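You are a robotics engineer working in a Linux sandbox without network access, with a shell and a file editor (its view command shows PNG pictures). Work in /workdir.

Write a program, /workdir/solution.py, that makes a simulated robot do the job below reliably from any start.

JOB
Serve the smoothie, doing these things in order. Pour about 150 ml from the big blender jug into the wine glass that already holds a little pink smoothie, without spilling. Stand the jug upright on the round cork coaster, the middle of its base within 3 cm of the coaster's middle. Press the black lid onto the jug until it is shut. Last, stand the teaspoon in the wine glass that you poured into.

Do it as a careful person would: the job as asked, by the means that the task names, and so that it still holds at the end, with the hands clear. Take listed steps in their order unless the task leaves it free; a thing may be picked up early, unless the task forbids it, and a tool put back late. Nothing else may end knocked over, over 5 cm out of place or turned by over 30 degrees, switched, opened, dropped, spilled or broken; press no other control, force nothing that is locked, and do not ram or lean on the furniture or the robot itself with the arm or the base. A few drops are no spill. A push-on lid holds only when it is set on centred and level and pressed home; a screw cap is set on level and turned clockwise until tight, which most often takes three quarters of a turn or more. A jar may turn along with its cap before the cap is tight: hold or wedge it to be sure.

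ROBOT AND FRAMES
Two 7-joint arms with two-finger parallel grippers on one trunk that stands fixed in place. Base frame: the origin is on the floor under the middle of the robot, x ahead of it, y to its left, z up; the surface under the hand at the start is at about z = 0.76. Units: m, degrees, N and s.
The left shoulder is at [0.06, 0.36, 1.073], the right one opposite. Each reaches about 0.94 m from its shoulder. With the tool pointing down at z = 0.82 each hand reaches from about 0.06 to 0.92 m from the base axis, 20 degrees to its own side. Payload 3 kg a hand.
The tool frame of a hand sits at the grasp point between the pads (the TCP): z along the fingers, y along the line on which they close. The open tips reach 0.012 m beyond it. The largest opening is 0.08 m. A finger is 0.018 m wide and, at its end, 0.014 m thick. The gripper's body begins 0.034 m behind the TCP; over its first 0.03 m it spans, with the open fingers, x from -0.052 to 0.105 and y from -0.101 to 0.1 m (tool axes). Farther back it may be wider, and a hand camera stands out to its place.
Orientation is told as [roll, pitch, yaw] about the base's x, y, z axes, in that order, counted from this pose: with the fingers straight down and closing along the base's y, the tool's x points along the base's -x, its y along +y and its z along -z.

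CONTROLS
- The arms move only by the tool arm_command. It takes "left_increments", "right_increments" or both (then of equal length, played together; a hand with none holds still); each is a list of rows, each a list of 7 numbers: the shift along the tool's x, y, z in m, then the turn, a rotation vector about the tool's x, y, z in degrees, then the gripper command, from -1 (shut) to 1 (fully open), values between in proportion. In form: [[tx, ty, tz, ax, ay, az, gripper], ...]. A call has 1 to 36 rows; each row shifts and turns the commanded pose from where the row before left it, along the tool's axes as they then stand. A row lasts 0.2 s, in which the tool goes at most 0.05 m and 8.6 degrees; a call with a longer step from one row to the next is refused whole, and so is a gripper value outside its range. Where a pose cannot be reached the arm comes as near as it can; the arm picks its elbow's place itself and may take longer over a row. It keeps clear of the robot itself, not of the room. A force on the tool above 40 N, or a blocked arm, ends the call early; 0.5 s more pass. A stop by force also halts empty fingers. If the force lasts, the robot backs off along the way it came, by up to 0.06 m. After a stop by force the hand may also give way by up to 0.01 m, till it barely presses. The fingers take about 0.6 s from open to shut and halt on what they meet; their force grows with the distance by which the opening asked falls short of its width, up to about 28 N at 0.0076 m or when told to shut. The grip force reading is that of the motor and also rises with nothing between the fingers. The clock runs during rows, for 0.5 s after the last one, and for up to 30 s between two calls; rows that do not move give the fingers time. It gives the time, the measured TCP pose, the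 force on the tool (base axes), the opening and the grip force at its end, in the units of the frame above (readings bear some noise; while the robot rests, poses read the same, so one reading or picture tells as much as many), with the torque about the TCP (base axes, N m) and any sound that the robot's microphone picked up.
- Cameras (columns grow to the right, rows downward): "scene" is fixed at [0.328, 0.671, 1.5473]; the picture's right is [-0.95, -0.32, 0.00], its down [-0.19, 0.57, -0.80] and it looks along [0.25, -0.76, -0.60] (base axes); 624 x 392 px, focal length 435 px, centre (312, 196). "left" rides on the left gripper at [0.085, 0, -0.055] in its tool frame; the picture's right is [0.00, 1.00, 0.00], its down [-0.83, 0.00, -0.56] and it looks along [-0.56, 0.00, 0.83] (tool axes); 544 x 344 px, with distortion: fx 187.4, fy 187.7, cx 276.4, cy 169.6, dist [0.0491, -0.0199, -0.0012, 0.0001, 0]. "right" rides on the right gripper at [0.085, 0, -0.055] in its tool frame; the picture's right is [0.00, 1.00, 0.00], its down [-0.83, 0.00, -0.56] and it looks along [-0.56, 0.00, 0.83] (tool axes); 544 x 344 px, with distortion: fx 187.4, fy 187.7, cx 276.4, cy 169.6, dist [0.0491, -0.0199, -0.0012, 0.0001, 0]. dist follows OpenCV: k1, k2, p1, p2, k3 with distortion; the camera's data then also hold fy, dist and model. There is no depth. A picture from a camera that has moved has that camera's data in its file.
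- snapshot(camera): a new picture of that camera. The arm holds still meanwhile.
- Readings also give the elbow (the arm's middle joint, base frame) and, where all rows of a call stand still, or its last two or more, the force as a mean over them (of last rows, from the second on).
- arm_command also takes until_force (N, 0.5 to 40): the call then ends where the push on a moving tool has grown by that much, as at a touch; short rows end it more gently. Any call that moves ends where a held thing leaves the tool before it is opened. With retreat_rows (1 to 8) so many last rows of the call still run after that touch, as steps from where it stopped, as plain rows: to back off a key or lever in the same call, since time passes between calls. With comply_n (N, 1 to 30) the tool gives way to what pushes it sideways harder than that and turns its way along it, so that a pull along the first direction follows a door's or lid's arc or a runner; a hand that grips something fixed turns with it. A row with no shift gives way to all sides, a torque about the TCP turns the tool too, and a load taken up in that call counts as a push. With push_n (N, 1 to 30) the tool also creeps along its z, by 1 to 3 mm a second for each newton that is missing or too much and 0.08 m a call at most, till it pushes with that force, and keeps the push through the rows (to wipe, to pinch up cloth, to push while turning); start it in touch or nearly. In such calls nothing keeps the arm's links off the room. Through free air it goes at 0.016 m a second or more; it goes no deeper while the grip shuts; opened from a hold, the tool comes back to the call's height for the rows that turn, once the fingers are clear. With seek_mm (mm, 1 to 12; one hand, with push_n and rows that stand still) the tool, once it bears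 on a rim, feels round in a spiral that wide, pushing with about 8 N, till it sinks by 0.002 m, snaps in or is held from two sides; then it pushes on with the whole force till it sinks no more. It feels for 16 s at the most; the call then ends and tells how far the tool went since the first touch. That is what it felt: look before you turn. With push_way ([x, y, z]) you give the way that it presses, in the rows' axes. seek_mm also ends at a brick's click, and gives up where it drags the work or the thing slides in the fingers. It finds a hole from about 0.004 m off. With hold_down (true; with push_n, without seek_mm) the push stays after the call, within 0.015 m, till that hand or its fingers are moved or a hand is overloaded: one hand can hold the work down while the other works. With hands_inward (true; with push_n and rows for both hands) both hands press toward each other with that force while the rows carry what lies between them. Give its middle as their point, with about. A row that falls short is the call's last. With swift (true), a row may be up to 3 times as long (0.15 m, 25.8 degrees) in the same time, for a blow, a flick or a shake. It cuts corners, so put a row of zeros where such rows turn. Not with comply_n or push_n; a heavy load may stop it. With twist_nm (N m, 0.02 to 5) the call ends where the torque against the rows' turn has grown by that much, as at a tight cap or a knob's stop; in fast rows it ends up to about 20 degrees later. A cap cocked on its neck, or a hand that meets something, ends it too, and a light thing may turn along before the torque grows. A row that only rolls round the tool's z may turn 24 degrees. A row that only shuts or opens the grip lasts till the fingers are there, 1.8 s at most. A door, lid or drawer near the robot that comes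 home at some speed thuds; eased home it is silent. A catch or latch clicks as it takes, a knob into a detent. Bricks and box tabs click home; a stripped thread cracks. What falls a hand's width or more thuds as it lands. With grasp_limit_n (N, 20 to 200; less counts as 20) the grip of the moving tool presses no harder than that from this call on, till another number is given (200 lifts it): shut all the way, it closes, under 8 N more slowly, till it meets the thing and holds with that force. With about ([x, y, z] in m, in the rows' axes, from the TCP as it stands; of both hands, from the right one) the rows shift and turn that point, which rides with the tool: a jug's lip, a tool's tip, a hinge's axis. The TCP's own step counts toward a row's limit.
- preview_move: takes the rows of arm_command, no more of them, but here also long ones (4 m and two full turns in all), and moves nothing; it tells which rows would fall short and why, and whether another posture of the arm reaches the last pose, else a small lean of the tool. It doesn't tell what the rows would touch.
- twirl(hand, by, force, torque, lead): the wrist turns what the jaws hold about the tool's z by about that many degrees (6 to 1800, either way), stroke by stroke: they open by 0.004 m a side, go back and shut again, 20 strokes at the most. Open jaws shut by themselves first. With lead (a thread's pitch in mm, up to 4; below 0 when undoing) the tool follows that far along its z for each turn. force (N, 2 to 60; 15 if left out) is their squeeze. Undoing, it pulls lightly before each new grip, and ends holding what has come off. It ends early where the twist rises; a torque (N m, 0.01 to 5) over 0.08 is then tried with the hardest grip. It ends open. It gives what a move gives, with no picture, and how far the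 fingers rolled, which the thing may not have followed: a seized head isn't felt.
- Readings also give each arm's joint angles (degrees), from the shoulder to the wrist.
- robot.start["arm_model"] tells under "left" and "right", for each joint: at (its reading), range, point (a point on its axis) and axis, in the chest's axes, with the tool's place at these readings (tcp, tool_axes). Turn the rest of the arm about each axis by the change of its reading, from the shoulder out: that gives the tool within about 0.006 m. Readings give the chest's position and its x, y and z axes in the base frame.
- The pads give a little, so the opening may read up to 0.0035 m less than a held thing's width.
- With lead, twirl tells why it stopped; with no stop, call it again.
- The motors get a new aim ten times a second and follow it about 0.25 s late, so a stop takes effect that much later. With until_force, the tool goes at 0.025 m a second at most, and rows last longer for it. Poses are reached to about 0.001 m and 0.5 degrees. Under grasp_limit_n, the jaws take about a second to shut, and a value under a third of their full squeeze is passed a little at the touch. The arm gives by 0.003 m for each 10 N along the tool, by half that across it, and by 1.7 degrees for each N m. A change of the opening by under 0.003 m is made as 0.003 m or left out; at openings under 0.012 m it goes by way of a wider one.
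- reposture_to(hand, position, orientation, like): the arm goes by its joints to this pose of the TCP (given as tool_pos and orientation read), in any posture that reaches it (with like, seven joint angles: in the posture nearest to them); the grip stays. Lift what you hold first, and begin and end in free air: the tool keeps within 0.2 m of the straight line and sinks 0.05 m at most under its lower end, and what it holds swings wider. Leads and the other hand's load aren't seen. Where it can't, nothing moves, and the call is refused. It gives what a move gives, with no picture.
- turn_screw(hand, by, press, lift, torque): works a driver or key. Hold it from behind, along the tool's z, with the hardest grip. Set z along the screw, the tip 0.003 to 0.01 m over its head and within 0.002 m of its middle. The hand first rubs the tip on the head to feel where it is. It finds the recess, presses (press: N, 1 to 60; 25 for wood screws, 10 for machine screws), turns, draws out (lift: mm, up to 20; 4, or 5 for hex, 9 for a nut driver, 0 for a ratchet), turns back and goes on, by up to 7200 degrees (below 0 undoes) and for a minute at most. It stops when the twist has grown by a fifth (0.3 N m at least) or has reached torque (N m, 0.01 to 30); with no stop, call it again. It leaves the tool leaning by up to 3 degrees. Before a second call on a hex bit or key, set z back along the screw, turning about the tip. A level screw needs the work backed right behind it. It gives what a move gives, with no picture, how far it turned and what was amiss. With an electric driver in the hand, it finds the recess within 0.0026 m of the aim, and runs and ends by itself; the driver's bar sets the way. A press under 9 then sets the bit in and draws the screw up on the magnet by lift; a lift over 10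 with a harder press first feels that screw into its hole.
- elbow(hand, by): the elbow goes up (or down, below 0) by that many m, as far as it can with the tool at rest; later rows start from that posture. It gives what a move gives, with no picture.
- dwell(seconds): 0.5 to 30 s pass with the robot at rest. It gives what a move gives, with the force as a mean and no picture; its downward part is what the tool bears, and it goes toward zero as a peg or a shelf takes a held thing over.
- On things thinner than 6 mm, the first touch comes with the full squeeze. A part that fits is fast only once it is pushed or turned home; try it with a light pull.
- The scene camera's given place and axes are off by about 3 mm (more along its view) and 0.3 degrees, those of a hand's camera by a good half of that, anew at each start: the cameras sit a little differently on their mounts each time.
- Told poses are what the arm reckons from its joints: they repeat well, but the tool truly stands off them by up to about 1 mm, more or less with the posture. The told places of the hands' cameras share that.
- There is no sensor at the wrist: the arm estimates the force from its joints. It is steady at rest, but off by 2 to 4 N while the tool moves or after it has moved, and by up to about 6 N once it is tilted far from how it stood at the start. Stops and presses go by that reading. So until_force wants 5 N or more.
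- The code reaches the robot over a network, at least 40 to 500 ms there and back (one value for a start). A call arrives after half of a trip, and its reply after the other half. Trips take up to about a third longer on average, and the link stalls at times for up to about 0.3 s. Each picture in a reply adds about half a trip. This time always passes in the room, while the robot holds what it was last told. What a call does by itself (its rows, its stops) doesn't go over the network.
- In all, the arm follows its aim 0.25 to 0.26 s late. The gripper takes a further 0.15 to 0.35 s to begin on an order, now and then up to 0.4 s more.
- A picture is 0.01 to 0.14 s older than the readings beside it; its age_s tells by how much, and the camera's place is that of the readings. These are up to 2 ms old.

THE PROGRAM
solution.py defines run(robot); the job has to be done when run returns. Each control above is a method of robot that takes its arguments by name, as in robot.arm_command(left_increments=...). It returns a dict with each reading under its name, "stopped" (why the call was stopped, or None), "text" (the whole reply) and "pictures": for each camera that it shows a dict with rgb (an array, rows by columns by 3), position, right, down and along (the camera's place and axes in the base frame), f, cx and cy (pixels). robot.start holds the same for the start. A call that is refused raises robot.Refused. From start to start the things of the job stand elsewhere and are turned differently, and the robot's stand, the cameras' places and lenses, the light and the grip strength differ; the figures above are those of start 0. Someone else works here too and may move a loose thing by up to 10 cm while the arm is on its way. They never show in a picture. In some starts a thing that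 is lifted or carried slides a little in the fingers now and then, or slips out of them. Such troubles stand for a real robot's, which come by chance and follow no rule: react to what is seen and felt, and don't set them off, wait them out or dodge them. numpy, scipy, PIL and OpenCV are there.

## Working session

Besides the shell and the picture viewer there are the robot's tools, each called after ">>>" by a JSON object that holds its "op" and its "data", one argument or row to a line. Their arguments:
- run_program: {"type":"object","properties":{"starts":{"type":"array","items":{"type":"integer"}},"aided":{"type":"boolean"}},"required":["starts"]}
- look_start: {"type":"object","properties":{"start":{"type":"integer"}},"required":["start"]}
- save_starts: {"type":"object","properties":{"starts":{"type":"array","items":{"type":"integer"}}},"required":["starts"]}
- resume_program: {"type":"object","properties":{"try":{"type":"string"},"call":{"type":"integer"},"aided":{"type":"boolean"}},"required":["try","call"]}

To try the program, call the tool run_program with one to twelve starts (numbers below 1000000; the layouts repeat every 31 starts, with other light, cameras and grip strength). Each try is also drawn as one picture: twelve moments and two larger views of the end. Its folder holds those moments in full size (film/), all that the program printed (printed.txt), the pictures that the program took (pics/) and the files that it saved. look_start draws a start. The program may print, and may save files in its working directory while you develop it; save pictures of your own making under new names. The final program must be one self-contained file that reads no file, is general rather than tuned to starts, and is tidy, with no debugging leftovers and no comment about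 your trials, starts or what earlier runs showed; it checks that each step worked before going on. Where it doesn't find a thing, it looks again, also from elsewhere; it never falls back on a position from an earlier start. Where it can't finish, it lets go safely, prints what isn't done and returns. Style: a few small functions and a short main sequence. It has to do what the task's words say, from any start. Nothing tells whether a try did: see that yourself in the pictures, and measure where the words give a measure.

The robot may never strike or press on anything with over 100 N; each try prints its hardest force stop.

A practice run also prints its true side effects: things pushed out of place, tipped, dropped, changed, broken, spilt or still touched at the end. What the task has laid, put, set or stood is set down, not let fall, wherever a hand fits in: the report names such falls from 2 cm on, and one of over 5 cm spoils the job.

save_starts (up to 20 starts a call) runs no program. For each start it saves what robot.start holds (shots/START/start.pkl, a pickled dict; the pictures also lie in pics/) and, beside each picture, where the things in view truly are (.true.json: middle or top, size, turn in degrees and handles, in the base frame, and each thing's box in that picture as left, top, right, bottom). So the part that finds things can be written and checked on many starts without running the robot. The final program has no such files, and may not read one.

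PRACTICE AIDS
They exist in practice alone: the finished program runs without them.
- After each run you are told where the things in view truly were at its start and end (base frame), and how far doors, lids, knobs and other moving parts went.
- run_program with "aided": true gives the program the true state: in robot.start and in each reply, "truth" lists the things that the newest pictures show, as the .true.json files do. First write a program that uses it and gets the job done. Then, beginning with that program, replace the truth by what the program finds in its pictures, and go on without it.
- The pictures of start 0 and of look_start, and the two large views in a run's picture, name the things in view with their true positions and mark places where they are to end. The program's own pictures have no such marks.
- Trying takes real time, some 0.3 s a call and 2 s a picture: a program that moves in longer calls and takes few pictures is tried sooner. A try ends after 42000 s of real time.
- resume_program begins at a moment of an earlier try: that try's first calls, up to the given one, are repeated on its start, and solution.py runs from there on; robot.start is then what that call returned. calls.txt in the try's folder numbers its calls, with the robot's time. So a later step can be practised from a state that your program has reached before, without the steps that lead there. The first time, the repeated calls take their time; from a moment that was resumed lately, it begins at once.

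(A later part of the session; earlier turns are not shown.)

View /workdir/v/a.png

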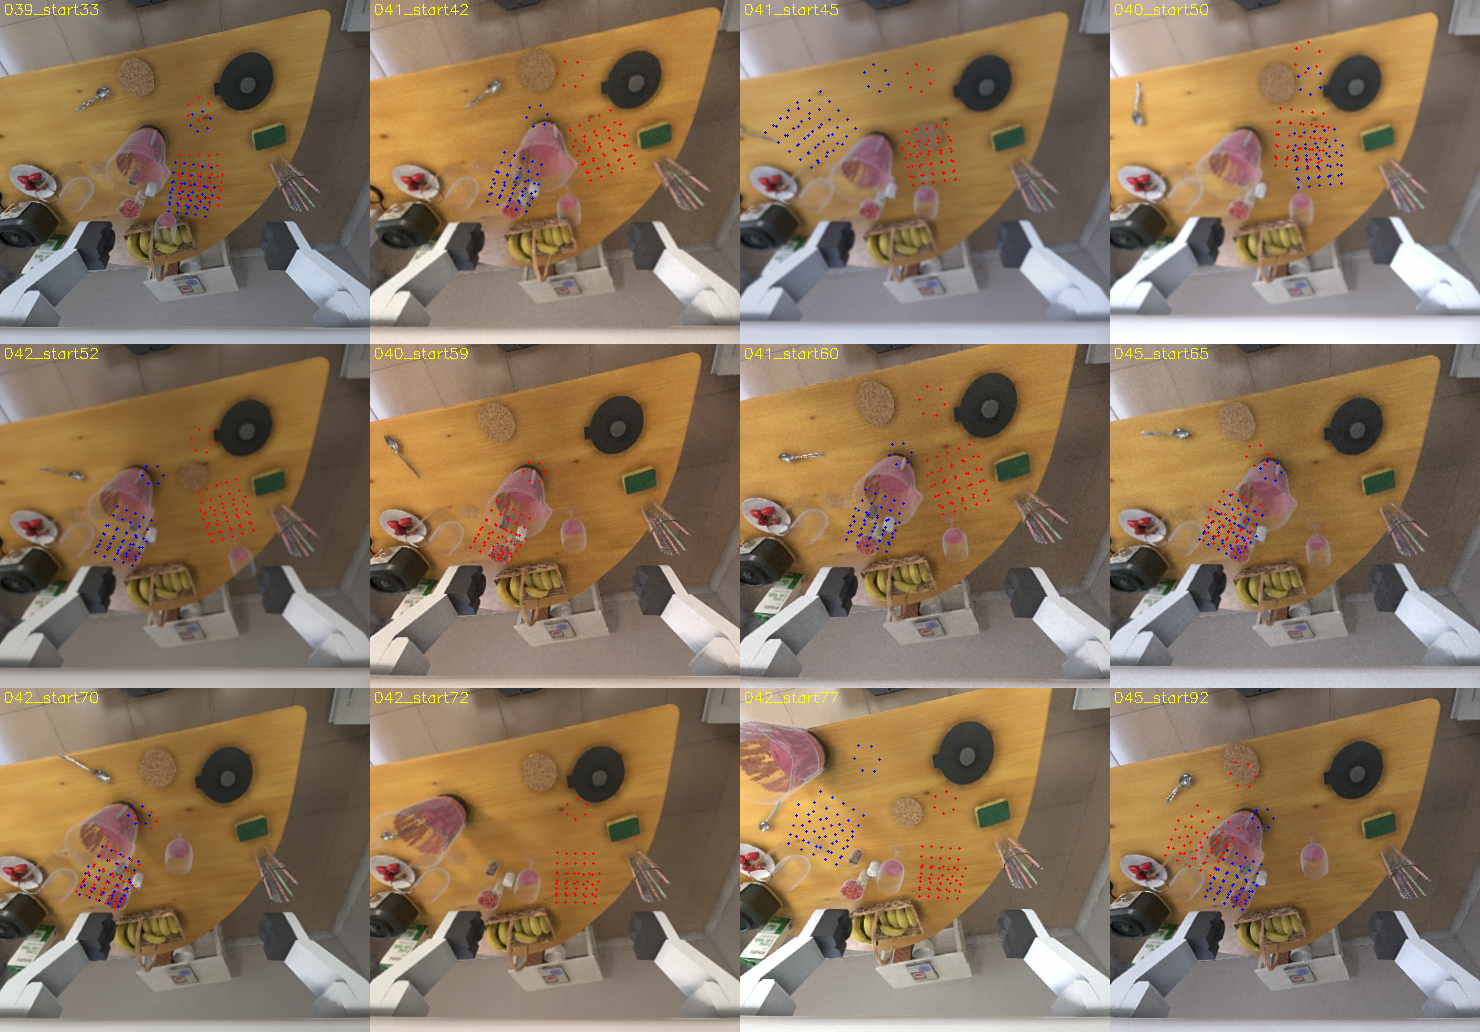

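```bash
cd /workdir; wc -l src/*.py; cat src/00_head.py src/10_view.py src/20_arm.py
```

```text
  105 src/00_head.py
  104 src/10_view.py
  182 src/20_arm.py
  110 src/30_round.py
  120 src/35_jug.py
  613 src/40_steps.py
 1234 total
"""Serve the smoothie: pour 150 ml, stand the jug on the coaster, shut it, put the spoon in the glass.

The right hand turns the jug on the table, and then lends its camera while the left hand
pours. Things are found by laying outlines of their known shapes over the pictures.
"""
from contextlib import suppress

import cv2
import numpy as np
from scipy.interpolate import CubicSpline
from scipy.spatial.transform import Rotation

TABLE = 0.76
X, Y, UP = np.eye(3)
SHOULDER = {"left": np.array([0.06, 0.36, 1.073]), "right": np.array([0.06, -0.36, 1.073])}


class Failed(Exception):
    """A step that could not be done."""


# ---------------------------------------------------------------- geometry

class Pose:
    """A place and three axes (as columns), or a stack of such."""

    def __init__(self, at, axes):
        self.at, self.axes = np.asarray(at, float), np.asarray(axes, float)

    @property
    def heading(self):
        return heading_of(self.axes[:, 1]) - 90

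    @property
    def tilt(self):
        return np.degrees(np.arccos(min(1.0, self.axes[2, 2])))

    @property
    def lean(self):
        """The turn, about its own axes, by which it is off the upright."""
        return np.degrees(np.cross(self.axes[2], UP) / np.sinc(self.tilt / 180))

    def place(self, points):
        return self.at[..., None, :] + points @ self.axes.swapaxes(-1, -2)

    def __matmul__(self, other):
        return Pose(self.at + (self.axes @ other.at[..., None])[..., 0], self.axes @ other.axes)

    def __add__(self, shift):
        return Pose(self.at + shift, self.axes)

    def inverse(self):
        return Pose(-self.at @ self.axes, self.axes.T)

    def backed(self, distance):
        return self + -distance * self.axes[:, 2]

    def gap(self, other):
        """Distance and angle to another pose."""
        turning = Rotation.from_matrix(self.axes.T @ other.axes)
        return np.linalg.norm(other.at - self.at), np.degrees(turning.magnitude())


def unit(v):
    return v / np.linalg.norm(v, axis=-1, keepdims=True)


def turn(degrees):
    """The rotation for a rotation vector."""
    return Rotation.from_rotvec(degrees, degrees=True).as_matrix()


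def toward(degrees):
    """Level unit vectors with these headings."""
    a = np.radians(degrees)
    return np.stack([np.cos(a), np.sin(a), np.zeros_like(a)], -1)


def heading_of(v):
    return np.degrees(np.arctan2(v[..., 1], v[..., 0]))


def wrapped(degrees, around=0.0):
    return around + (degrees - around + 180) % 360 - 180


def at_height(point, z):
    return np.array([point[0], point[1], z])


def apart(a, b):
    """Distance between two places, seen from above."""
    return np.linalg.norm((a - b)[..., :2], axis=-1)


def standing(at, heading, tilt=0.0):
    """The pose of a thing that points along `heading` and leans that way by `tilt`."""
    return Pose(at, turn(heading * UP) @ turn(tilt * Y))


def down(at, heading=0.0, tip=0.0):
    """The tool's pose with the fingers down, tipped by `tip` toward `heading`, where its camera looks."""
    return Pose(at, turn(heading * UP) @ turn((180 - tip) * Y))


# ---------------------------------------------------------------- pictures

PINK, BLUE, DARK, PALE = range(4)
ROUND = toward(np.arange(0.0, 360.0, 10.0))
COMPASS = ROUND[:, :2].astype(np.float32)
TABLE_GRID = np.mgrid[0.3:1.05:0.01, -0.55:0.5:0.01, TABLE:TABLE:1j].reshape(3, -1).T


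class View:
    """A picture whose pinkness, blueness, darkness and paleness can be read at points of the room."""

    def __init__(self, picture, shift=0.0):
        self.picture = picture
        self.eye = np.array(picture["position"]) + shift
        self.axes = np.array([picture[k] for k in ("right", "down", "along")]).T
        r, g, b = cv2.split(cv2.GaussianBlur(picture["rgb"].astype(np.float32), (0, 0), 0.7))
        total = r + g + b + 30
        self.colours = cv2.merge([(r + b - 2 * g) / total, (b - (r + g) / 2) / total, -np.log(total) / 5, np.log(b + 20)])

    def pixels(self, points):
        c = self.picture
        x, y, z = np.moveaxis(((points - self.eye) @ self.axes).astype(np.float32), -1, 0)
        z = np.maximum(z, np.hypot(x, y) / 2)
        x, y = x / z, y / z
        k1, k2, p1, p2, k3 = (float(k) for k in c.get("dist", [0] * 5))
        r2 = x * x + y * y
        radial = 1 + r2 * (k1 + r2 * (k2 + r2 * k3))
        u = x * radial + 2 * p1 * x * y + p2 * (r2 + 2 * x * x)
        v = y * radial + 2 * p2 * x * y + p1 * (r2 + 2 * y * y)
        return np.stack([c["f"] * u + c["cx"], c.get("fy", c["f"]) * v + c["cy"]], -1).astype(np.float32) - 0.5

    def sample(self, pixels):
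        """The colours at these pixels; NaN where nothing can be seen."""
        grid = pixels.reshape(len(pixels), -1, 2)
        seen = cv2.remap(self.colours, grid, None, cv2.INTER_LINEAR, borderValue=(np.nan,) * 4)
        return seen.reshape(*pixels.shape[:-1], 4)

    def read(self, points):
        return self.sample(self.pixels(points))

    def across_outline(self, body, share):
        """The colours inside and outside the outline of a convex body, by this share of its size."""
        pixels = self.pixels(body)
        corners = np.take_along_axis(pixels, (COMPASS @ pixels.swapaxes(1, 2)).argmax(-1)[..., None], 1)
        middle = corners.mean(1, keepdims=True)
        spokes = (corners + np.roll(corners, 1, 1)) / 2 - middle
        return self.sample(middle + spokes * (1 - share)), self.sample(middle + spokes * (1 + share))

    def room(self, points):
        """How far around each point there is nothing between the camera and bare wood."""
        table = self.read(TABLE_GRID[None])[0]
        wood = np.median(table[table[:, BLUE] <= np.nanpercentile(table[:, BLUE], 25)], 0)
        bare = (likeness(self.colours, wood[PINK], wood[BLUE], 0.05) > 0.37).astype(np.uint8)
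        bare = cv2.morphologyEx(bare, cv2.MORPH_CLOSE, np.ones((3, 3), np.uint8))
        pixels = cv2.remap(cv2.distanceTransform(bare, cv2.DIST_L2, 3), self.pixels(points), None, cv2.INTER_LINEAR)
        return pixels * ((points - self.eye) @ self.axes[:, 2]) / self.picture["f"]

    def hide(self, corners):
        outline = cv2.convexHull(self.pixels(corners).round().astype(np.int32))
        cv2.fillConvexPoly(self.colours, outline, (np.nan,) * 4)

    def hide_gripper(self, tool, width):
        for side in (-1, 1):
            finger = [[x, side * (width / 2 + y), z] for x in (-0.012, 0.012)
                      for y, z in ((-0.002, 0.014), (0.016, 0.014), (-0.002, -0.012), (0.012, -0.036), (0.03, -0.03))]
            self.hide(tool.place(np.array(finger)))
        self.colours[-32:] = np.nan


def likeness(colours, pink, blue, slack):
    return np.exp(-((colours[..., PINK] - pink) ** 2 + (colours[..., BLUE] - blue) ** 2) / slack ** 2)


def vote(values, scale):
    """Mean of soft votes from -1 to 1 along the last axis; unseen points abstain."""
    return np.nan_to_num(np.tanh(values / scale)).mean(-1)


def search(score, start, spread, rounds=8, count=250):
    """The best parameters near `start` and their score: each round of draws is shaped like the best of the last."""
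    draws = np.random.default_rng(0)
    best = np.array(start, float)
    steps = spread * draws.uniform(-1, 1, (count, len(best)))
    for _ in range(rounds):
        top = steps[np.argsort(score(best + steps))[-count // 8:]]
        best += top.mean(0)
        steps = draws.normal(size=(count, len(top))) @ (top - top.mean(0) / 2) / np.sqrt(len(top))
    return best, score(best[None])[0]


def camera_shift(picture, tool, width):
    """How far a hand's camera sits off its told place (tool axes), from the edges of the pads."""
    view = View(picture)
    steps = np.linspace(-0.007, 0.007, 8)
    edge = np.array([[0.0083, 0.0095, s + 0.0027] for s in steps] + [[s - 0.0007, 0.008, -0.0063] for s in steps])

    def score(shifts):
        def dark(outward):
            one = edge + (width / 2 + outward) * Y
            return view.read(tool.place(np.r_[one, one * [1, -1, 1]] - shifts[:, None]))[..., DARK]
        return vote(dark(-0.0008) - dark(0.0008), 0.2)
    return search(score, np.zeros(3), [0.006] * 3, count=800)[0]


# ---------------------------------------------------------------- arms

CLEAR = 1.18  # a height of the tool from which all on the table is out of its way
# The outline of a hand with its camera, seen along the fingers.
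HAND = np.array([[x, y, 0] for x, half in ((-0.052, 0.03), (-0.035, 0.101), (0.035, 0.101), (0.07, 0.025), (0.105, 0.025))
                 for y in np.linspace(-half, half, 9)])


class Arm:
    def __init__(self, robot, side):
        self.robot, self.side = robot, side
        self.sign = 1 if side == "right" else -1  # the arms are mirror images
        self.opening = 0.08
        self.hold = self.put_back = None
        self.heard, self.overviews = "", []
        self.note(robot.start)
        self.shift = camera_shift(robot.start["pictures"][side], self.pose, self.width)

    def note(self, reply):
        turned = Rotation.from_euler("xyz", reply[self.side + "_orientation"], degrees=True)
        self.pose = Pose(reply[self.side + "_tool_pos"], turned.as_matrix() @ turn(180 * Y))
        self.width = reply[self.side + "_gripper_width"]
        self.heard += reply.get("heard") or ""
        return reply

    @property
    def holding(self):
        return self.hold is not None and self.width > 0.001

    def command(self, rows, **options):
        grip = self.opening / 0.04 - 1
        rows = [[float(v) for v in (*row, grip)] for row in rows]
        for first in range(0, len(rows), 36):
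            reply = self.note(self.robot.arm_command(**{self.side + "_increments": rows[first:first + 36]}, **options))
            if reply["stopped"]:
                break
        return reply

    def rows(self, way, pace):
        """Rows through these poses; at pace 1 a row covers up to 0.04 m and 8 degrees."""
        rows = []
        for here, there in zip([self.pose] + way, way):
            distance, angle = here.gap(there)
            count = int(max(distance / 0.04, angle / 8) / pace) + 1
            turning = Rotation.from_matrix(here.axes.T @ there.axes).as_rotvec(degrees=True) / count
            rows += [[*(there.at - here.at) @ here.axes @ turn(k * turning) / count, *turning] for k in range(count)]
        return rows

    def go(self, *way, pace=1.0):
        """Move through these poses, and make sure that the last one is reached."""
        for leg in (way, way[-1:], way[-1:]):
            distance, angle = self.pose.gap(way[-1])
            if len(leg) == 1 and distance < 0.002 and angle < 0.8:
                return
            if stopped := self.command(self.rows(list(leg), pace))["stopped"]:
                raise Failed(f"the {self.side} hand was {stopped}")
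        distance, angle = self.pose.gap(way[-1])
        if distance > 0.015 or angle > 5:
            raise Failed(f"the {self.side} hand can't reach where it should")

    def feel(self, goal, force):
        """Move gently toward a pose; tells whether a touch ended the move."""
        return bool(self.command(self.rows([goal], 0.125), until_force=force)["stopped"])

    def ease(self, goal):
        """Move gently to a pose that should be free, and go back if it isn't."""
        start = self.pose
        if self.feel(goal, 11):
            self.go(start, pace=0.5)
            raise Failed(f"the {self.side} hand met something on its way")

    def aloft(self, pose, z):
        """A pose raised to at least this height, and drawn in to where the arm gets up there."""
        if pose.at[2] >= z:
            return pose
        beyond = max(0.0, self.reach(pose.at) - 0.7 + 0.55 * (z - CLEAR))
        return Pose(at_height(pose.at, z) - beyond * toward(self.bearing(pose.at)), pose.axes)

    def rise(self, z=CLEAR):
        if self.pose.at[2] < z - 0.01:
            self.go(self.aloft(self.pose, z))

    def come(self, goal, z=CLEAR):
        """Go to a pose: straight if it is near, else up, over by the joints, and down."""
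        distance, angle = self.pose.gap(goal)
        if distance > 0.11 or angle > 45:
            self.rise(z)
            over = self.aloft(goal, z)
            if not self.swing(over):
                middle = self.aloft(down(at_height(over.at, TABLE), self.mid_heading(over.at)), over.at[2])
                for pose in (middle, over):
                    self.swing(pose) or self.go(pose)
        if goal.at[2] < CLEAR - 0.1:
            self.ease(goal)
        self.go(goal, pace=0.7)

    def swing(self, goal):
        """Go to a pose by the joints; tells whether a way was found."""
        angles = Rotation.from_matrix(goal.axes @ turn(180 * Y)).as_euler("xyz", degrees=True)
        with suppress(self.robot.Refused):
            return self.note(self.robot.reposture_to(hand=self.side, position=goal.at.tolist(),
                                                     orientation=angles.tolist(), like=self.posture(goal)))

    def posture(self, goal):
        """Rough joint angles for a pose, with the elbow up and the wrist not flipped."""
        if goal.axes[2, 2] > -0.05 and goal.axes[2, 0] > 0:
            return [43 + self.sign * self.bearing(goal.at), 20, -17, 120, -90, 76, 10]
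        roll = self.sign * (self.bearing(goal.at) - goal.heading)
        return [self.sign * self.bearing(goal.at), 0, 0, 100, 0, 90, wrapped(roll, -45)]

    def mid_heading(self, place):
        """The hand's heading over a place with the wrist in the middle of its range."""
        return self.bearing(place) + 45 * self.sign

    def can_head(self, heading, place):
        """The heading nearest to this one that the wrist can take over a place."""
        middle = self.mid_heading(place)
        return np.clip(wrapped(heading, middle), middle - 155, middle + 155)

    def park(self, watch=None):
        """Get out of the other arm's way, with the camera turned to a place if one is given."""
        spot = np.array([0.4, -0.48 * self.sign, 1.22])
        self.come(down(spot, 20 * self.sign) if watch is None else down(spot, heading_of(watch - spot), 12))

    def jaws(self, opening):
        self.opening = opening
        self.command([np.zeros(6)])

    def take(self, thing, widths, put_back):
        """Shut the fingers on a thing; note how it sits in them, and how to get rid of it safely."""
        self.jaws(0)
        if not widths[0] < self.width < widths[1]:
            raise Failed(f"the {self.side} hand's fingers did not shut on what they should")
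        self.hold, self.put_back = self.pose.inverse() @ thing, put_back

    def carry(self, *way, pace=1.0):
        """Move the held thing through these poses."""
        self.go(*[thing @ self.hold.inverse() for thing in way], pace=pace)

    def let_go(self, opening=0.06):
        """Open the fingers and draw them back."""
        self.jaws(opening)
        self.hold = None
        self.go(self.pose.backed(0.07), pace=0.5)

    def lay_down(self, pose):
        """Bring what is held down from above, till it touches or the tool is at this pose, and let go."""
        self.come(Pose(at_height(pose.at, CLEAR), pose.axes), CLEAR + 0.05)
        self.feel(pose, 6)
        self.let_go()

    def look(self):
        picture = self.robot.snapshot(camera=self.side)["pictures"][self.side]
        view = View(picture, self.pose.axes @ self.shift)
        view.hide_gripper(self.pose, self.width)
        if self.pose.at[2] > CLEAR and self.hold is None:
            self.overviews.append(view)
        return view

    def bearing(self, place):
        return heading_of(place - SHOULDER[self.side])

    def reach(self, place):
        return apart(place, SHOULDER[self.side])

    def watching(self, place, bearing, distance, z, tip):
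        """A pose for looking at a place from this bearing, drawn in to where the arm gets."""
        spot = place + distance * toward(bearing)
        spot -= max(0.0, self.reach(spot) - 0.76 - tip / 800) * toward(self.bearing(spot))
        return down(at_height(spot, z), heading_of(place - spot), tip)

    def roomiest(self, place, heading, slack, posts):
        """The pose over a place, within `slack` of a heading, that best clears posts (place, radius), and its room."""
        headings = self.can_head(np.arange(0.0, 360.0, 3.0), place)
        skews = abs(wrapped(headings - heading))
        hands = down(place, headings[:, None]).place(HAND)
        room = np.min([apart(hands, at).min(1) - radius for at, radius in posts], 0)
        room = np.minimum(room, 0.02) - (skews > slack)
        best = np.argmax(room - skews / 5000)
        return down(place, headings[best]), room[best]
```

```bash
cd /workdir; cat src/30_round.py src/35_jug.py
```

```text
# ---------------------------------------------------------------- finding the round things

# Inner radius of the wine glass by height over the table, from the bottom of its bowl to its mouth.
BOWL_HEIGHTS = np.array([94, 100, 108, 116, 125, 135, 145, 155, 165, 180, 200]) / 1000
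BOWL_RADII = np.array([0, 19, 27.5, 32.3, 35.3, 36.9, 37.3, 37, 36.3, 34.7, 32.3]) / 1000
A_LITTLE = 0.118  # the level in the glass before pouring


def rings(radii, heights):
    """Points on circles round the z axis."""
    points = np.asarray(radii)[..., None, None] * ROUND + np.asarray(heights)[..., None, None] * UP
    return points.reshape(*points.shape[:-3], -1, 3)


def outline_score(views, body, judge, share):
    """A function that tells, for places of a convex body, what the judge makes of the colours across its outline."""
    return lambda at: np.mean([np.nan_to_num(judge(*view.across_outline(at[:, None] + body, share))).mean(-1)
                               for view in views], 0)


def fit_round(views, body, match, edge):
    """Where on the table a round body fits best, and how well: first by its colours, then by its edge."""
    rough = TABLE_GRID[outline_score(views, body, match, 0.25)(TABLE_GRID).argmax()]
    at = search(outline_score(views, body, edge, 0.07), rough, [0.01, 0.01, 0], count=100)[0]
    return at, outline_score(views, body, match, 0.15)(at[None])[0]


def smoothie_body(level):
    heights = BOWL_HEIGHTS[0] + (np.asarray(level)[..., None] - BOWL_HEIGHTS[0]) * np.linspace(0, 1, 6) ** 2
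    return rings(np.interp(heights, BOWL_HEIGHTS, BOWL_RADII), heights)


def pink_edge(inside, outside):
    return np.tanh((inside - outside)[..., PINK] / 0.2)


def pale_edge(inside, outside):
    return np.tanh((inside - outside)[..., PALE] / 0.15)


def blue_edge(inside, outside):
    return np.tanh((inside - outside)[..., BLUE] / 0.04)


def believed(pose, fit, least):
    return pose if fit > least else None


def pink_spot(inside, outside):
    return likeness(inside, 0.16, -0.03, 0.12) * (outside[..., PINK] < 0.08) - (outside[..., PINK] > 0.12)


def find_glass(views, level):
    """The glass: a spot of the smoothie's colour and shape, in a clear bowl, which red fruit lacks."""
    spot = outline_score(views, smoothie_body(level), pink_spot, 0.3)
    bowl = outline_score(views, smoothie_body(0.2), blue_edge, 0.12)

    def score(places):
        return 0.75 * spot(places) + 0.25 * bowl(places)
    rough = TABLE_GRID[score(TABLE_GRID).argmax()]
    at = search(outline_score(views, smoothie_body(level), pink_edge, 0.07), rough, [0.01, 0.01, 0], count=100)[0]
    return believed(standing(at, 0), score(at[None])[0], 0.65)


def find_coaster(views):
    def match(inside, outside):
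        even = likeness(inside - np.roll(inside, 7, -2), 0.0, 0.0, 0.02)
        return even * likeness(inside, 0.0, -0.14, 0.08) * blue_edge(inside, outside)
    at, fit = fit_round(views, rings([0.05], [0.005]), match, blue_edge)
    return believed(standing(at + 0.006 * UP, 0), fit, 0.27)


def find_lid(views):
    def edge(inside, outside):
        return np.tanh((inside - outside)[..., DARK] / 0.14)

    def match(inside, outside):
        return likeness(inside, 0.0, 0.0, 0.1) * edge(inside, outside)
    at, fit = fit_round(views, rings([0.0735, 0.0735], [0.016, 0.022]), match, edge)
    return believed(standing(at, 0), fit, 0.3)


def find_glassware(view, place):
    """The clear glasses round a place: a tumbler by its dark rim, an empty wine glass by its pale bowl."""
    places = place + np.mgrid[-0.17:0.17:0.004, -0.17:0.17:0.004, 0:0:1j].reshape(3, -1).T
    inside, rim, outside = (view.read(places[:, None] + rings([r], [0.15]))[..., DARK] for r in (0.024, 0.031, 0.038))
    tumbler = vote(rim - np.maximum(inside, outside), 0.03)
    bowl = outline_score([view], smoothie_body(0.2), blue_edge, 0.12)(places)
    return [places[fit.argmax()] for fit, least in ((tumbler, 0.25), (bowl, 0.78)) if fit.max() > least]


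def measure_glass(view, glass, level):
    """The glass's exact place and the level in it, seen from the side; None if it isn't about there."""
    def score(trials):
        body = smoothie_body(trials[:, 3]) + trials[:, None, :3]
        return np.nan_to_num(pink_edge(*view.across_outline(body, 0.06))).mean(-1)
    *at, level = search(score, [*glass.at, level], [0.008, 0.008, 0, 0.03], rounds=9)[0]
    fit = outline_score([view], smoothie_body(level), pink_spot, 0.25)(np.array([at]))[0]
    return believed((standing(at, 0), level), fit, 0.55)


def smoothie_at(view, glass, level):
    """Whether the smoothie's surface shows where the glass is thought to be."""
    pink = view.read(glass.at + rings([0.012, 0.024], [level, level])[None])[..., PINK]
    return (pink > 0.1).sum() > 2 * (pink <= 0.1).sum()


def millilitres(level):
    heights = np.linspace(BOWL_HEIGHTS[0], level, 200)
    return 1e6 * np.pi * np.mean(np.interp(heights, BOWL_HEIGHTS, BOWL_RADII) ** 2) * (level - heights[0])


# ---------------------------------------------------------------- finding the jug and the spoon

def handle_line():
    knots = np.array([[-72, -95, -114, -120, -118, -113.5, -102.5, -84.5, -62], [0] * 9,
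                      [204, 205.5, 193, 168, 140, 114, 93.5, 79, 72]]).T / 1000
    return CubicSpline(np.arange(9), knots)(np.linspace(0, 8, 25))


# The jug's parts as tubes, with the spout along x: middle line, radii, and the colour that shows the edge.
WALL = np.linspace(0.045, 0.215, 18)
HANDLE = (handle_line(), 0.0105, PALE)
JUG = [(WALL[:, None] * UP, 0.0516 + 0.091 * WALL, PALE),
       (WALL[:13, None] * UP, 0.045 + 0.091 * WALL[:13], PINK),
       (0.07 * ROUND[2:-1] + 0.222 * UP, 0.004, PALE),
       (0.036 * ROUND[::2] + 0.016 * UP, 0.016, DARK), HANDLE]
LID = [(0.0705 * ROUND + 0.019 * UP, 0.003, DARK)]


def tube_outline(centres, radii, eye):
    """Points on the outline of a tube as seen from `eye`, and their outward normals."""
    steps, radii = np.gradient(centres, axis=0), np.broadcast_to(radii, len(centres))[:, None]
    axis, slope = unit(steps), -np.gradient(radii, axis=0) / np.linalg.norm(steps, axis=1, keepdims=True)
    along = ((eye - centres) * axis).sum(1, keepdims=True)
    across = eye - centres - along * axis
    facing = (radii - slope * along) / np.linalg.norm(across, axis=1, keepdims=True)
    sideways = np.sqrt(np.maximum(0, 1 - slope ** 2 - facing ** 2)) * np.cross(axis, unit(across))
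    normals = slope * axis + facing * unit(across) + np.array([sideways, -sideways])
    return (centres + radii * normals).reshape(-1, 3), normals.reshape(-1, 3) * np.tile(sideways.any(1), 2)[:, None]


def edge_score(views, tubes, near, blur):
    """A function that tells, for poses close to `near`, how well the tubes' outlines lie on edges."""
    probes = []
    for view in views:
        eye = near.inverse().place(view.eye[None])[0]
        for centres, radii, colour in tubes:
            points, normals = tube_outline(centres, radii, eye)
            steps = normals * np.maximum(blur, np.linalg.norm(points - eye, axis=1, keepdims=True) / 200)
            probes.append((view, points - steps, points + steps, colour))

    def score(poses):
        return np.mean([vote((view.read(poses.place(inner)) - view.read(poses.place(outer)))[..., colour], 0.05)
                        for view, inner, outer, colour in probes], 0)
    return score


def adjust(views, tubes, pose, pivot, spread):
    """Fit a pose by shifts along and turns about a pivot's axes, each of about that spread; tells the fit too."""
    def moved(shares):
        change = shares * spread
        return pivot @ Pose(change[..., :3], turn(change[..., 3:])) @ (pivot.inverse() @ pose)

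    best = np.zeros(6)
    for blur, reach in ((0.005, 1.0), (0.0025, 0.5), (0.001, 0.25)):
        edges = edge_score(views, tubes, moved(best), blur)
        best, fit = search(lambda shares: edges(moved(shares)) - 0.003 * (shares ** 2).sum(-1), best, reach, 7, 200)
    return moved(best), fit


def fit_jug(views, guess):
    return adjust(views, JUG, guess, guess, [0.008, 0.008, 0, 0, 0, 6])


def find_jug(views, was=None):
    """The standing jug, at a pink body or where it was: first its wall is fitted, then its handle."""
    def fit_at(place):
        at = adjust(views, JUG[:-1], standing(place, 0), standing(place, 0), [0.012, 0.012, 0, 0, 0, 0])[0].at
        turned = [standing(at, heading) for heading in range(-180, 180, 3)]
        fits = [edge_score(views, [HANDLE], jug, 0.002)(Pose(at[None], jug.axes[None])) for jug in turned]
        return fit_jug(views, turned[np.argmax(fits)])

    places = TABLE_GRID + (was.at[2] - TABLE if was else 0) * UP
    pink = places[np.argmax(outline_score(views, rings([0.05, 0.058], [0.05, 0.14]), pink_edge, 0.25)(places)
                            + outline_score(views, rings([0.056, 0.074], [0.05, 0.222]), pale_edge, 0.06)(places))]
    return believed(*max(map(fit_at, [pink, was.at] if was else [pink]), key=lambda found: found[1]), 0.4)


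def follow_jug(views, tool, was):
    """The held jug's pose: about as it was, or slid along its handle, or swung down from the top of that."""
    swung = standing(was.at, was.heading, 48)
    guesses = [was] + [Pose(tool.at - jug.axes @ HANDLE[0][point], jug.axes)
                       for jug, point in ((was, 6), (was, 9), (was, 12), (swung, 7))]
    poses, fits = zip(*[adjust(views, JUG, guess, tool, [0.01, 0.003, 0.006, 10, 10, 10]) for guess in guesses])
    print("      follow", np.round(fits, 2))  # DEBUG
    return poses[np.argmax(np.add(fits, [0.02, 0, 0, 0, 0]))]


# The spoon from the tip of its bowl to the end of its handle, which points along x.
SPOON_LINE = np.linspace(-0.066, 0.068, 28)[:, None] * X + 0.008 * UP
SPOON_RADII = np.interp(SPOON_LINE[:, 0], [-0.07, -0.06, -0.045, -0.032, -0.018, 0.01, 0.065],
                        [0.003, 0.011, 0.0145, 0.012, 0.003, 0.0025, 0.0045])


def find_spoon(views):
    """The lying spoon: a grey bowl on the wood, with a grey handle that has wood on both sides."""
    def grey(inside, outside):
        return likeness(outside, -0.03, -0.2, 0.1) * np.tanh((inside - outside)[..., BLUE] / 0.08)

    def bowl(inside, outside):
        return likeness(inside, 0.0, -0.02, 0.12) * grey(inside, outside)

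    def laid(trials):
        """The poses for trials that give the place of the bowl and the heading."""
        return Pose(trials * [1, 1, 0] + TABLE * UP + 0.045 * toward(trials[..., 2]), turn(trials[..., 2:] * UP))

    def score(trials):
        poses, margin, fits = laid(trials), (SPOON_RADII + 0.007)[:, None] * Y, []
        for view in views:
            middle, one, other = (view.read(poses.place(SPOON_LINE + side * margin)) for side in (0, -1, 1))
            fits.append(np.nan_to_num(np.minimum(grey(middle, one), grey(middle, other))).mean(-1))
        return np.mean(fits, 0) * on_bowl(trials * [1, 1, 0] + TABLE * UP)

    on_bowl = outline_score(views, rings([0.012, 0.012], [0.003, 0.009]) * [1.5, 1.5, 1], bowl, 0.6)
    trials = np.array([[x, y, heading] for x, y, _ in TABLE_GRID[np.argsort(on_bowl(TABLE_GRID))[-60:]]
                       for heading in range(0, 360, 4)])
    best, fit = search(score, trials[score(trials).argmax()], [0.008, 0.008, 6])
    spoon = adjust(views, [(SPOON_LINE, SPOON_RADII, BLUE)], laid(best), laid(best), [0.008, 0.004, 0, 0, 0, 4])[0]
    return believed(spoon, fit, 0.28)
```

```bash
cd /workdir; sed -n 1,330p src/40_steps.py
```

```text
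# ---------------------------------------------------------------- looking around

# x, y, z and heading for the left hand, and mirrored for the right: all out of the other arm's way
LOOKOUTS = [(0.34, 0.38, 1.32, -10), (0.62, 0.42, 1.25, -70), (0.3, 0.5, 1.2, -40), (0.5, 0.55, 1.3, -50)]


class Job:
    """The arms, and what is known so far."""

    def __init__(self, robot):
        self.arms = self.left, self.right = Arm(robot, "left"), Arm(robot, "right")
        self.jug = self.glass = self.coaster = self.lid = None  # where they last stood on the table
        self.stand = None  # where the jug has room to tip
        self.aloft = False  # whether the left hand has the jug
        self.level, self.wanted = A_LITTLE, None  # the height of the smoothie in the glass, and the ml to be in it

    @property
    def held(self):
        return self.left.pose @ self.left.hold

    @property
    def slid(self):
        """Whether the jug has slid so far through the fingers that it can't be poured from."""
        return self.left.hold.inverse().at[2] > 0.158 or not self.left.holding

    def see_held_jug(self):
        """Measure how the jug now hangs in the left hand; gives the right hand's view."""
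        views = [self.left.look(), self.right.look()]
        self.left.hold = self.left.pose.inverse() @ follow_jug(views, self.left.pose, self.held)
        print("      held tilt %.1f tcp" % self.held.tilt, (self.left.hold.inverse().at * 1000).round())  # DEBUG
        return views[1]

    def without_jug(self, views):
        for view in views:
            view.hide((self.held if self.aloft else self.jug).place(rings([0.055, 0.075], [0.0, 0.225])))
        return views

    def find_glass(self, views):
        """Find the glass, with the jug masked, which is just as pink."""
        glass = find_glass(self.without_jug(views), self.level)
        self.glass = glass or self.glass
        return glass

    def track_coaster(self, view):
        """Note where the coaster is, if this view shows it near where it was."""
        coaster = find_coaster(self.without_jug([view]))
        if coaster and apart(coaster.at, self.coaster.at) < 0.12:
            self.coaster = coaster

    def jug_in_place(self, *arms):
        """The jug's pose as these hands see it; None if it isn't where it was."""
        jug = believed(*fit_jug([arm.look() for arm in arms], self.jug), 0.4 / len(arms))
        return jug if jug and apart(jug.at, self.jug.at) < 0.012 else None

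    def jug_posts(self):
        return [(self.jug.at, 0.066), (self.jug.at - 0.11 * self.jug.axes[:, 0], 0.022)]


def locate(arm, finder, name):
    """Find a thing with this hand's camera: from where it is, else from other places."""
    thing = finder([arm.look()])
    for x, y, z, heading in LOOKOUTS:
        if thing is None:
            arm.come(down([x, -arm.sign * y, z], -arm.sign * heading))
            thing = finder([arm.look()])
    if thing is None:
        raise Failed(f"the {name} was not found")
    return thing


def close_in(arm, finder, name, approach, thing=None):
    """Approach a thing and look again, till it is still as it was last seen."""
    thing = thing or locate(arm, finder, name)
    for _ in range(5):
        approach(thing)
        there, before, thing = arm.pose, thing, locate(arm, finder, name)
        distance, angle = before.gap(thing)
        if distance < 0.015 and angle < 10:
            if apart(there.at, arm.pose.at) > 0.01:
                approach(thing)
            return thing
    raise Failed(f"the {name} was never seen twice in one place")


def seek(job, finder, name, views):
    """Find a thing in one of these views, else from the left hand's lookouts, else from the right hand's."""
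    with suppress(Failed):
        return next(filter(None, (finder([view]) for view in views)), None) or locate(job.left, finder, name)
    return locate(job.right, finder, name)


def survey(job):
    """Look down on the table, to find the jug, the glass and the coaster, and to learn where there is room."""
    def coaster_in(views):
        return find_coaster(job.without_jug(views))

    left, right = job.arms
    right.look()
    right.park()
    job.jug = locate(right, lambda views: find_jug(views, job.jug), "jug")
    views = []
    for spot in ([0.48, 0.14, 1.3], [0.67, 0.1, 1.21]):
        left.come(down(spot, -10))
        views.append(left.look())
    seek(job, job.find_glass, "glass", views[::-1])
    job.coaster = close_in(left, coaster_in, "coaster", lambda coaster: left.come(left.aloft(down(coaster.at), 1.2)),
                           seek(job, coaster_in, "coaster", views))


# ---------------------------------------------------------------- handling the jug

def side_grip(roll, skew, short):
    return Pose([-0.119, -short, 0.145], turn(-skew * UP) @ turn(-roll * Y) @ np.c_[UP, X, Y])


# Grips on the handle, in the jug's frame. The jug is too heavy to stay upright in a plain PINCH, which
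# holds it only when tipped, near its balance; rolled fingers JAM the handle and carry it nearly upright.
TOP_GRIP, PINCH, JAM = down([-0.1, 0, 0.2]), side_grip(5, 19, 0.001), side_grip(40, 16, 0.004)
LIP = np.array([0.069, 0, 0.225])
BALANCE = 55  # the tilt at which the pinched jug leaves the table
CARRY, SKIM = 0.995, 0.782  # heights of the jug's foot on its way, tipped and upright
# Points that the jug needs free to stand and to tip over its toe.
SWEEP = np.r_[0.035 * ROUND[::6], [[x, y, z] for x in np.linspace(0.12, 0.24, 5)
                                   for y in np.linspace(-0.06, 0.06, 5) for z in (0.55 * x + 0.01, 0.18)]]


def handy(left, place, share=0.0):
    """A heading for the spout that suits the left arm at this place; shares of -1 and 1 are its limits."""
    reach = left.reach(place)
    middle = left.bearing(place) + np.interp(reach, [0.4, 0.6, 0.8], [25, -8, -35])
    return middle + share * np.interp(reach, [0.63, 0.8], [25, 8])


def toe(lean):
    """The point of the jug's foot that is lowest at this lean."""
    return 0.047 * unit(np.cross(lean + 0.01 * Y, UP))


def leaning(stand, lean):
    """The jug's pose when it is tipped over its toe from a standing pose."""
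    axes = stand.axes @ turn(lean)
    return Pose(stand.at + (stand.axes - axes) @ toe(lean), axes)


def hanging(job, stand):
    """The held jug's pose at a standing pose, but leaning as it hangs, short of pouring."""
    return leaning(stand, job.held.lean * BALANCE / max(BALANCE, job.held.tilt))


def room_at(job, points, own):
    """How far each set of points is from all that stands on the table, but for what is within `own` of the jug."""
    room = np.max([view.room(points) for arm in job.arms for view in arm.overviews], 0)
    room[apart(points, job.jug.at) < own] = 1
    return np.min([room, apart(points, job.glass.at) - 0.05, points[..., 1] + 0.26], (0, 2))


def tipping_place(job, link):
    """A standing pose where the jug has room to tip, with a short and free way along the table to `link`."""
    places = np.r_[[job.jug.at], np.mgrid[0.42:0.68:0.02, -0.16:0.2:0.02, TABLE:TABLE:1j].reshape(3, -1).T]
    places, shares = np.repeat(places, 9, 0), np.tile(np.linspace(-1, 1, 9), len(places))
    stands = Pose(places, turn(handy(job.left, places, shares)[:, None] * UP))
    way = np.hstack([(places + part * (link - places))[:, None] + rings([0.065], [0.1])[::3] for part in (0, 0.3, 0.6)])
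    room = np.minimum(room_at(job, stands.place(SWEEP), 0.045), 0.025) + np.minimum(room_at(job, way, 0.12), 0.01)
    best = np.argmax(room - 0.003 * shares ** 2 - 0.03 * apart(places, link))
    print("PLACE", places[best], shares[best], room[best].round(3), link.round(2))  # DEBUG
    return Pose(stands.at[best], stands.axes[best])


def over_handle(right, jug):
    grip = jug @ TOP_GRIP
    return down(grip.at + 0.1 * UP, right.can_head(jug.heading, grip.at))


def inspect_jug(job):
    """Find the standing jug's exact pose from close above."""
    def approach(jug):
        job.jug = jug
        right.come(over_handle(right, jug))

    left, right = job.arms
    left.park()
    job.jug = close_in(right, lambda views: find_jug(views, job.jug), "jug", approach, job.jug)


def turn_jug(job):
    """Turn the jug where it stands, by the top of its handle, till the left hand can take it."""
    left, right = job.arms
    for _ in range(5):
        inspect_jug(job)
        jug, wanted = job.jug, handy(left, job.jug.at)
        if handy(left, jug.at, -1) - 7 < jug.heading < handy(left, jug.at, 1) + 7:
            return
        hover = over_handle(right, jug)
        wanted = right.can_head(wanted, (standing(jug.at, wanted) @ TOP_GRIP).at)
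        right.jaws(0.066)
        right.come(hover)
        if not right.feel(hover + -0.1 * UP, 8):
            right.jaws(0)
            if right.width > 0.012:
                headings = np.linspace(right.can_head(jug.heading, hover.at), wanted, 36)
                right.go(*[standing(jug.at, heading) @ TOP_GRIP for heading in headings])
                job.jug = standing(jug.at, wanted)
        right.let_go(0.066)
    raise Failed("the jug could not be turned")


def grasp_jug(job, grip, put_back):
    """Shut the left hand on the handle of the standing jug."""
    left, right = job.arms
    for _ in range(4):
        turn_jug(job)
        right.park(job.jug.at)
        left.jaws(0.06)
        left.come((job.jug @ grip).backed(0.07))
        if job.jug_in_place(left, right):
            left.go((job.jug @ grip).backed(0.05))
            if not left.feel(job.jug @ grip, 10):
                with suppress(Failed):
                    return left.take(job.jug, (0.015, 0.05), lambda: put_back(job))
            left.let_go()
    raise Failed("the jug's handle could not be grasped")


def carry_over(job, stand):
    """Raise the jug, and take it to high above a standing pose."""
    job.right.park(stand.at)
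    above = hanging(job, Pose(at_height(stand.at, CARRY), stand.axes))
    job.left.carry(job.held + max(0.0, above.at[2] - job.held.at[2]) * UP, above, pace=0.6)


def lower_over(job, stand, height):
    job.see_held_jug()
    job.left.carry(hanging(job, stand + height * UP), pace=0.5)


def set_down(job, stand):
    """Lower the jug till its toe touches, right it there, where the table bears it, and let go."""
    left = job.left
    if job.held.at[2] > TABLE + 0.18:
        lower_over(job, stand, 0.1)
    lower_over(job, stand, 0.015)
    if left.feel(left.pose + -0.06 * UP, 7):
        lean = job.held.lean
        gap = job.held.place(toe(lean)[None])[0, 2] - stand.at[2]
        print("DOWN lean", lean.round(), "gap %.4f" % gap)  # DEBUG
        shares = np.linspace(1, 0, int(job.held.tilt / 5) + 2)[1:]
        left.carry(*[leaning(stand + share * gap * UP, share * lean) for share in shares], pace=0.5)
    job.jug, job.aloft = stand, False
    left.let_go()


def put_down(job):
    """Stand the tipped jug where it has room to be righted, near the coaster."""
    job.right.park(job.held.at)
    job.see_held_jug()
    job.stand = tipping_place(job, job.coaster.at)
    carry_over(job, job.stand)
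    set_down(job, job.stand)


def set_down_here(job):
    set_down(job, standing(at_height(job.held.at, TABLE), job.held.heading))


def skim(job, goal):
    """Carry the jammed jug to the standing pose that `goal` gives, so low that it can't fall far.

    If it sags in the fingers it is set down short of there. Tells whether it arrived.
    """
    left, right = job.arms
    hidden = -135 < heading_of(job.jug.at - goal().at) < -80
    right.come(right.watching(goal().at, -50 if hidden else -115, 0.26, 1.14, 20))
    job.aloft = True
    left.go(left.pose + 0.025 * UP, pace=0.15)
    for _ in range(12):
        job.track_coaster(job.see_held_jug())
        stand, held = goal(), job.held
        way, skew = at_height(stand.at, SKIM) - held.at, wrapped(stand.heading - held.heading)
        if held.tilt > 18 or not left.holding:
            break
        if apart(stand.at, held.at) < 0.012 and abs(skew) < 8:
            set_down(job, stand)
            return True
        if held.place(toe(held.lean)[None])[0, 2] < SKIM - 0.009:
            left.carry(standing(at_height(held.at, SKIM), held.heading), pace=0.3)
        else:
            share = min(1.0, 0.08 / np.linalg.norm(way))
            left.feel(standing(at_height(held.at + share * way, SKIM), held.heading + share * skew) @ left.hold.inverse(), 7)
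    set_down_here(job)
    return False


def pick_up_tipped(job):
    """Move the jug to where it has room, tip it over its toe till it hangs in balance, and lift it."""
    def has_room():
        return job.stand and apart(job.jug.at, job.stand.at) < 0.025

    left = job.left
    for _ in range(7):
        if not has_room():
            grasp_jug(job, JAM, set_down_here)
            job.stand = tipping_place(job, job.jug.at)
            if not skim(job, lambda: job.stand):
                continue
        grasp_jug(job, PINCH, put_down)
        if not has_room():
            left.let_go()
            continue
        job.aloft = True
        left.carry(*[leaning(job.jug, tilt * Y) for tilt in np.linspace(0, BALANCE, 13)[1:]], pace=0.5)
        carry_over(job, job.jug)
        job.see_held_jug()
        if not job.slid:
            return
        put_down(job)
    raise Failed("the jug did not stay in the fingers")


def stand_jug(job):
    """Right the jug on the bare table, as that would drag the coaster, and carry it there upright."""
    def on_coaster():
        return standing(job.coaster.at, handy(job.left, job.coaster.at))

    if job.aloft:
        put_down(job)
    for _ in range(5):
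        grasp_jug(job, JAM, set_down_here)
        if skim(job, on_coaster):
```

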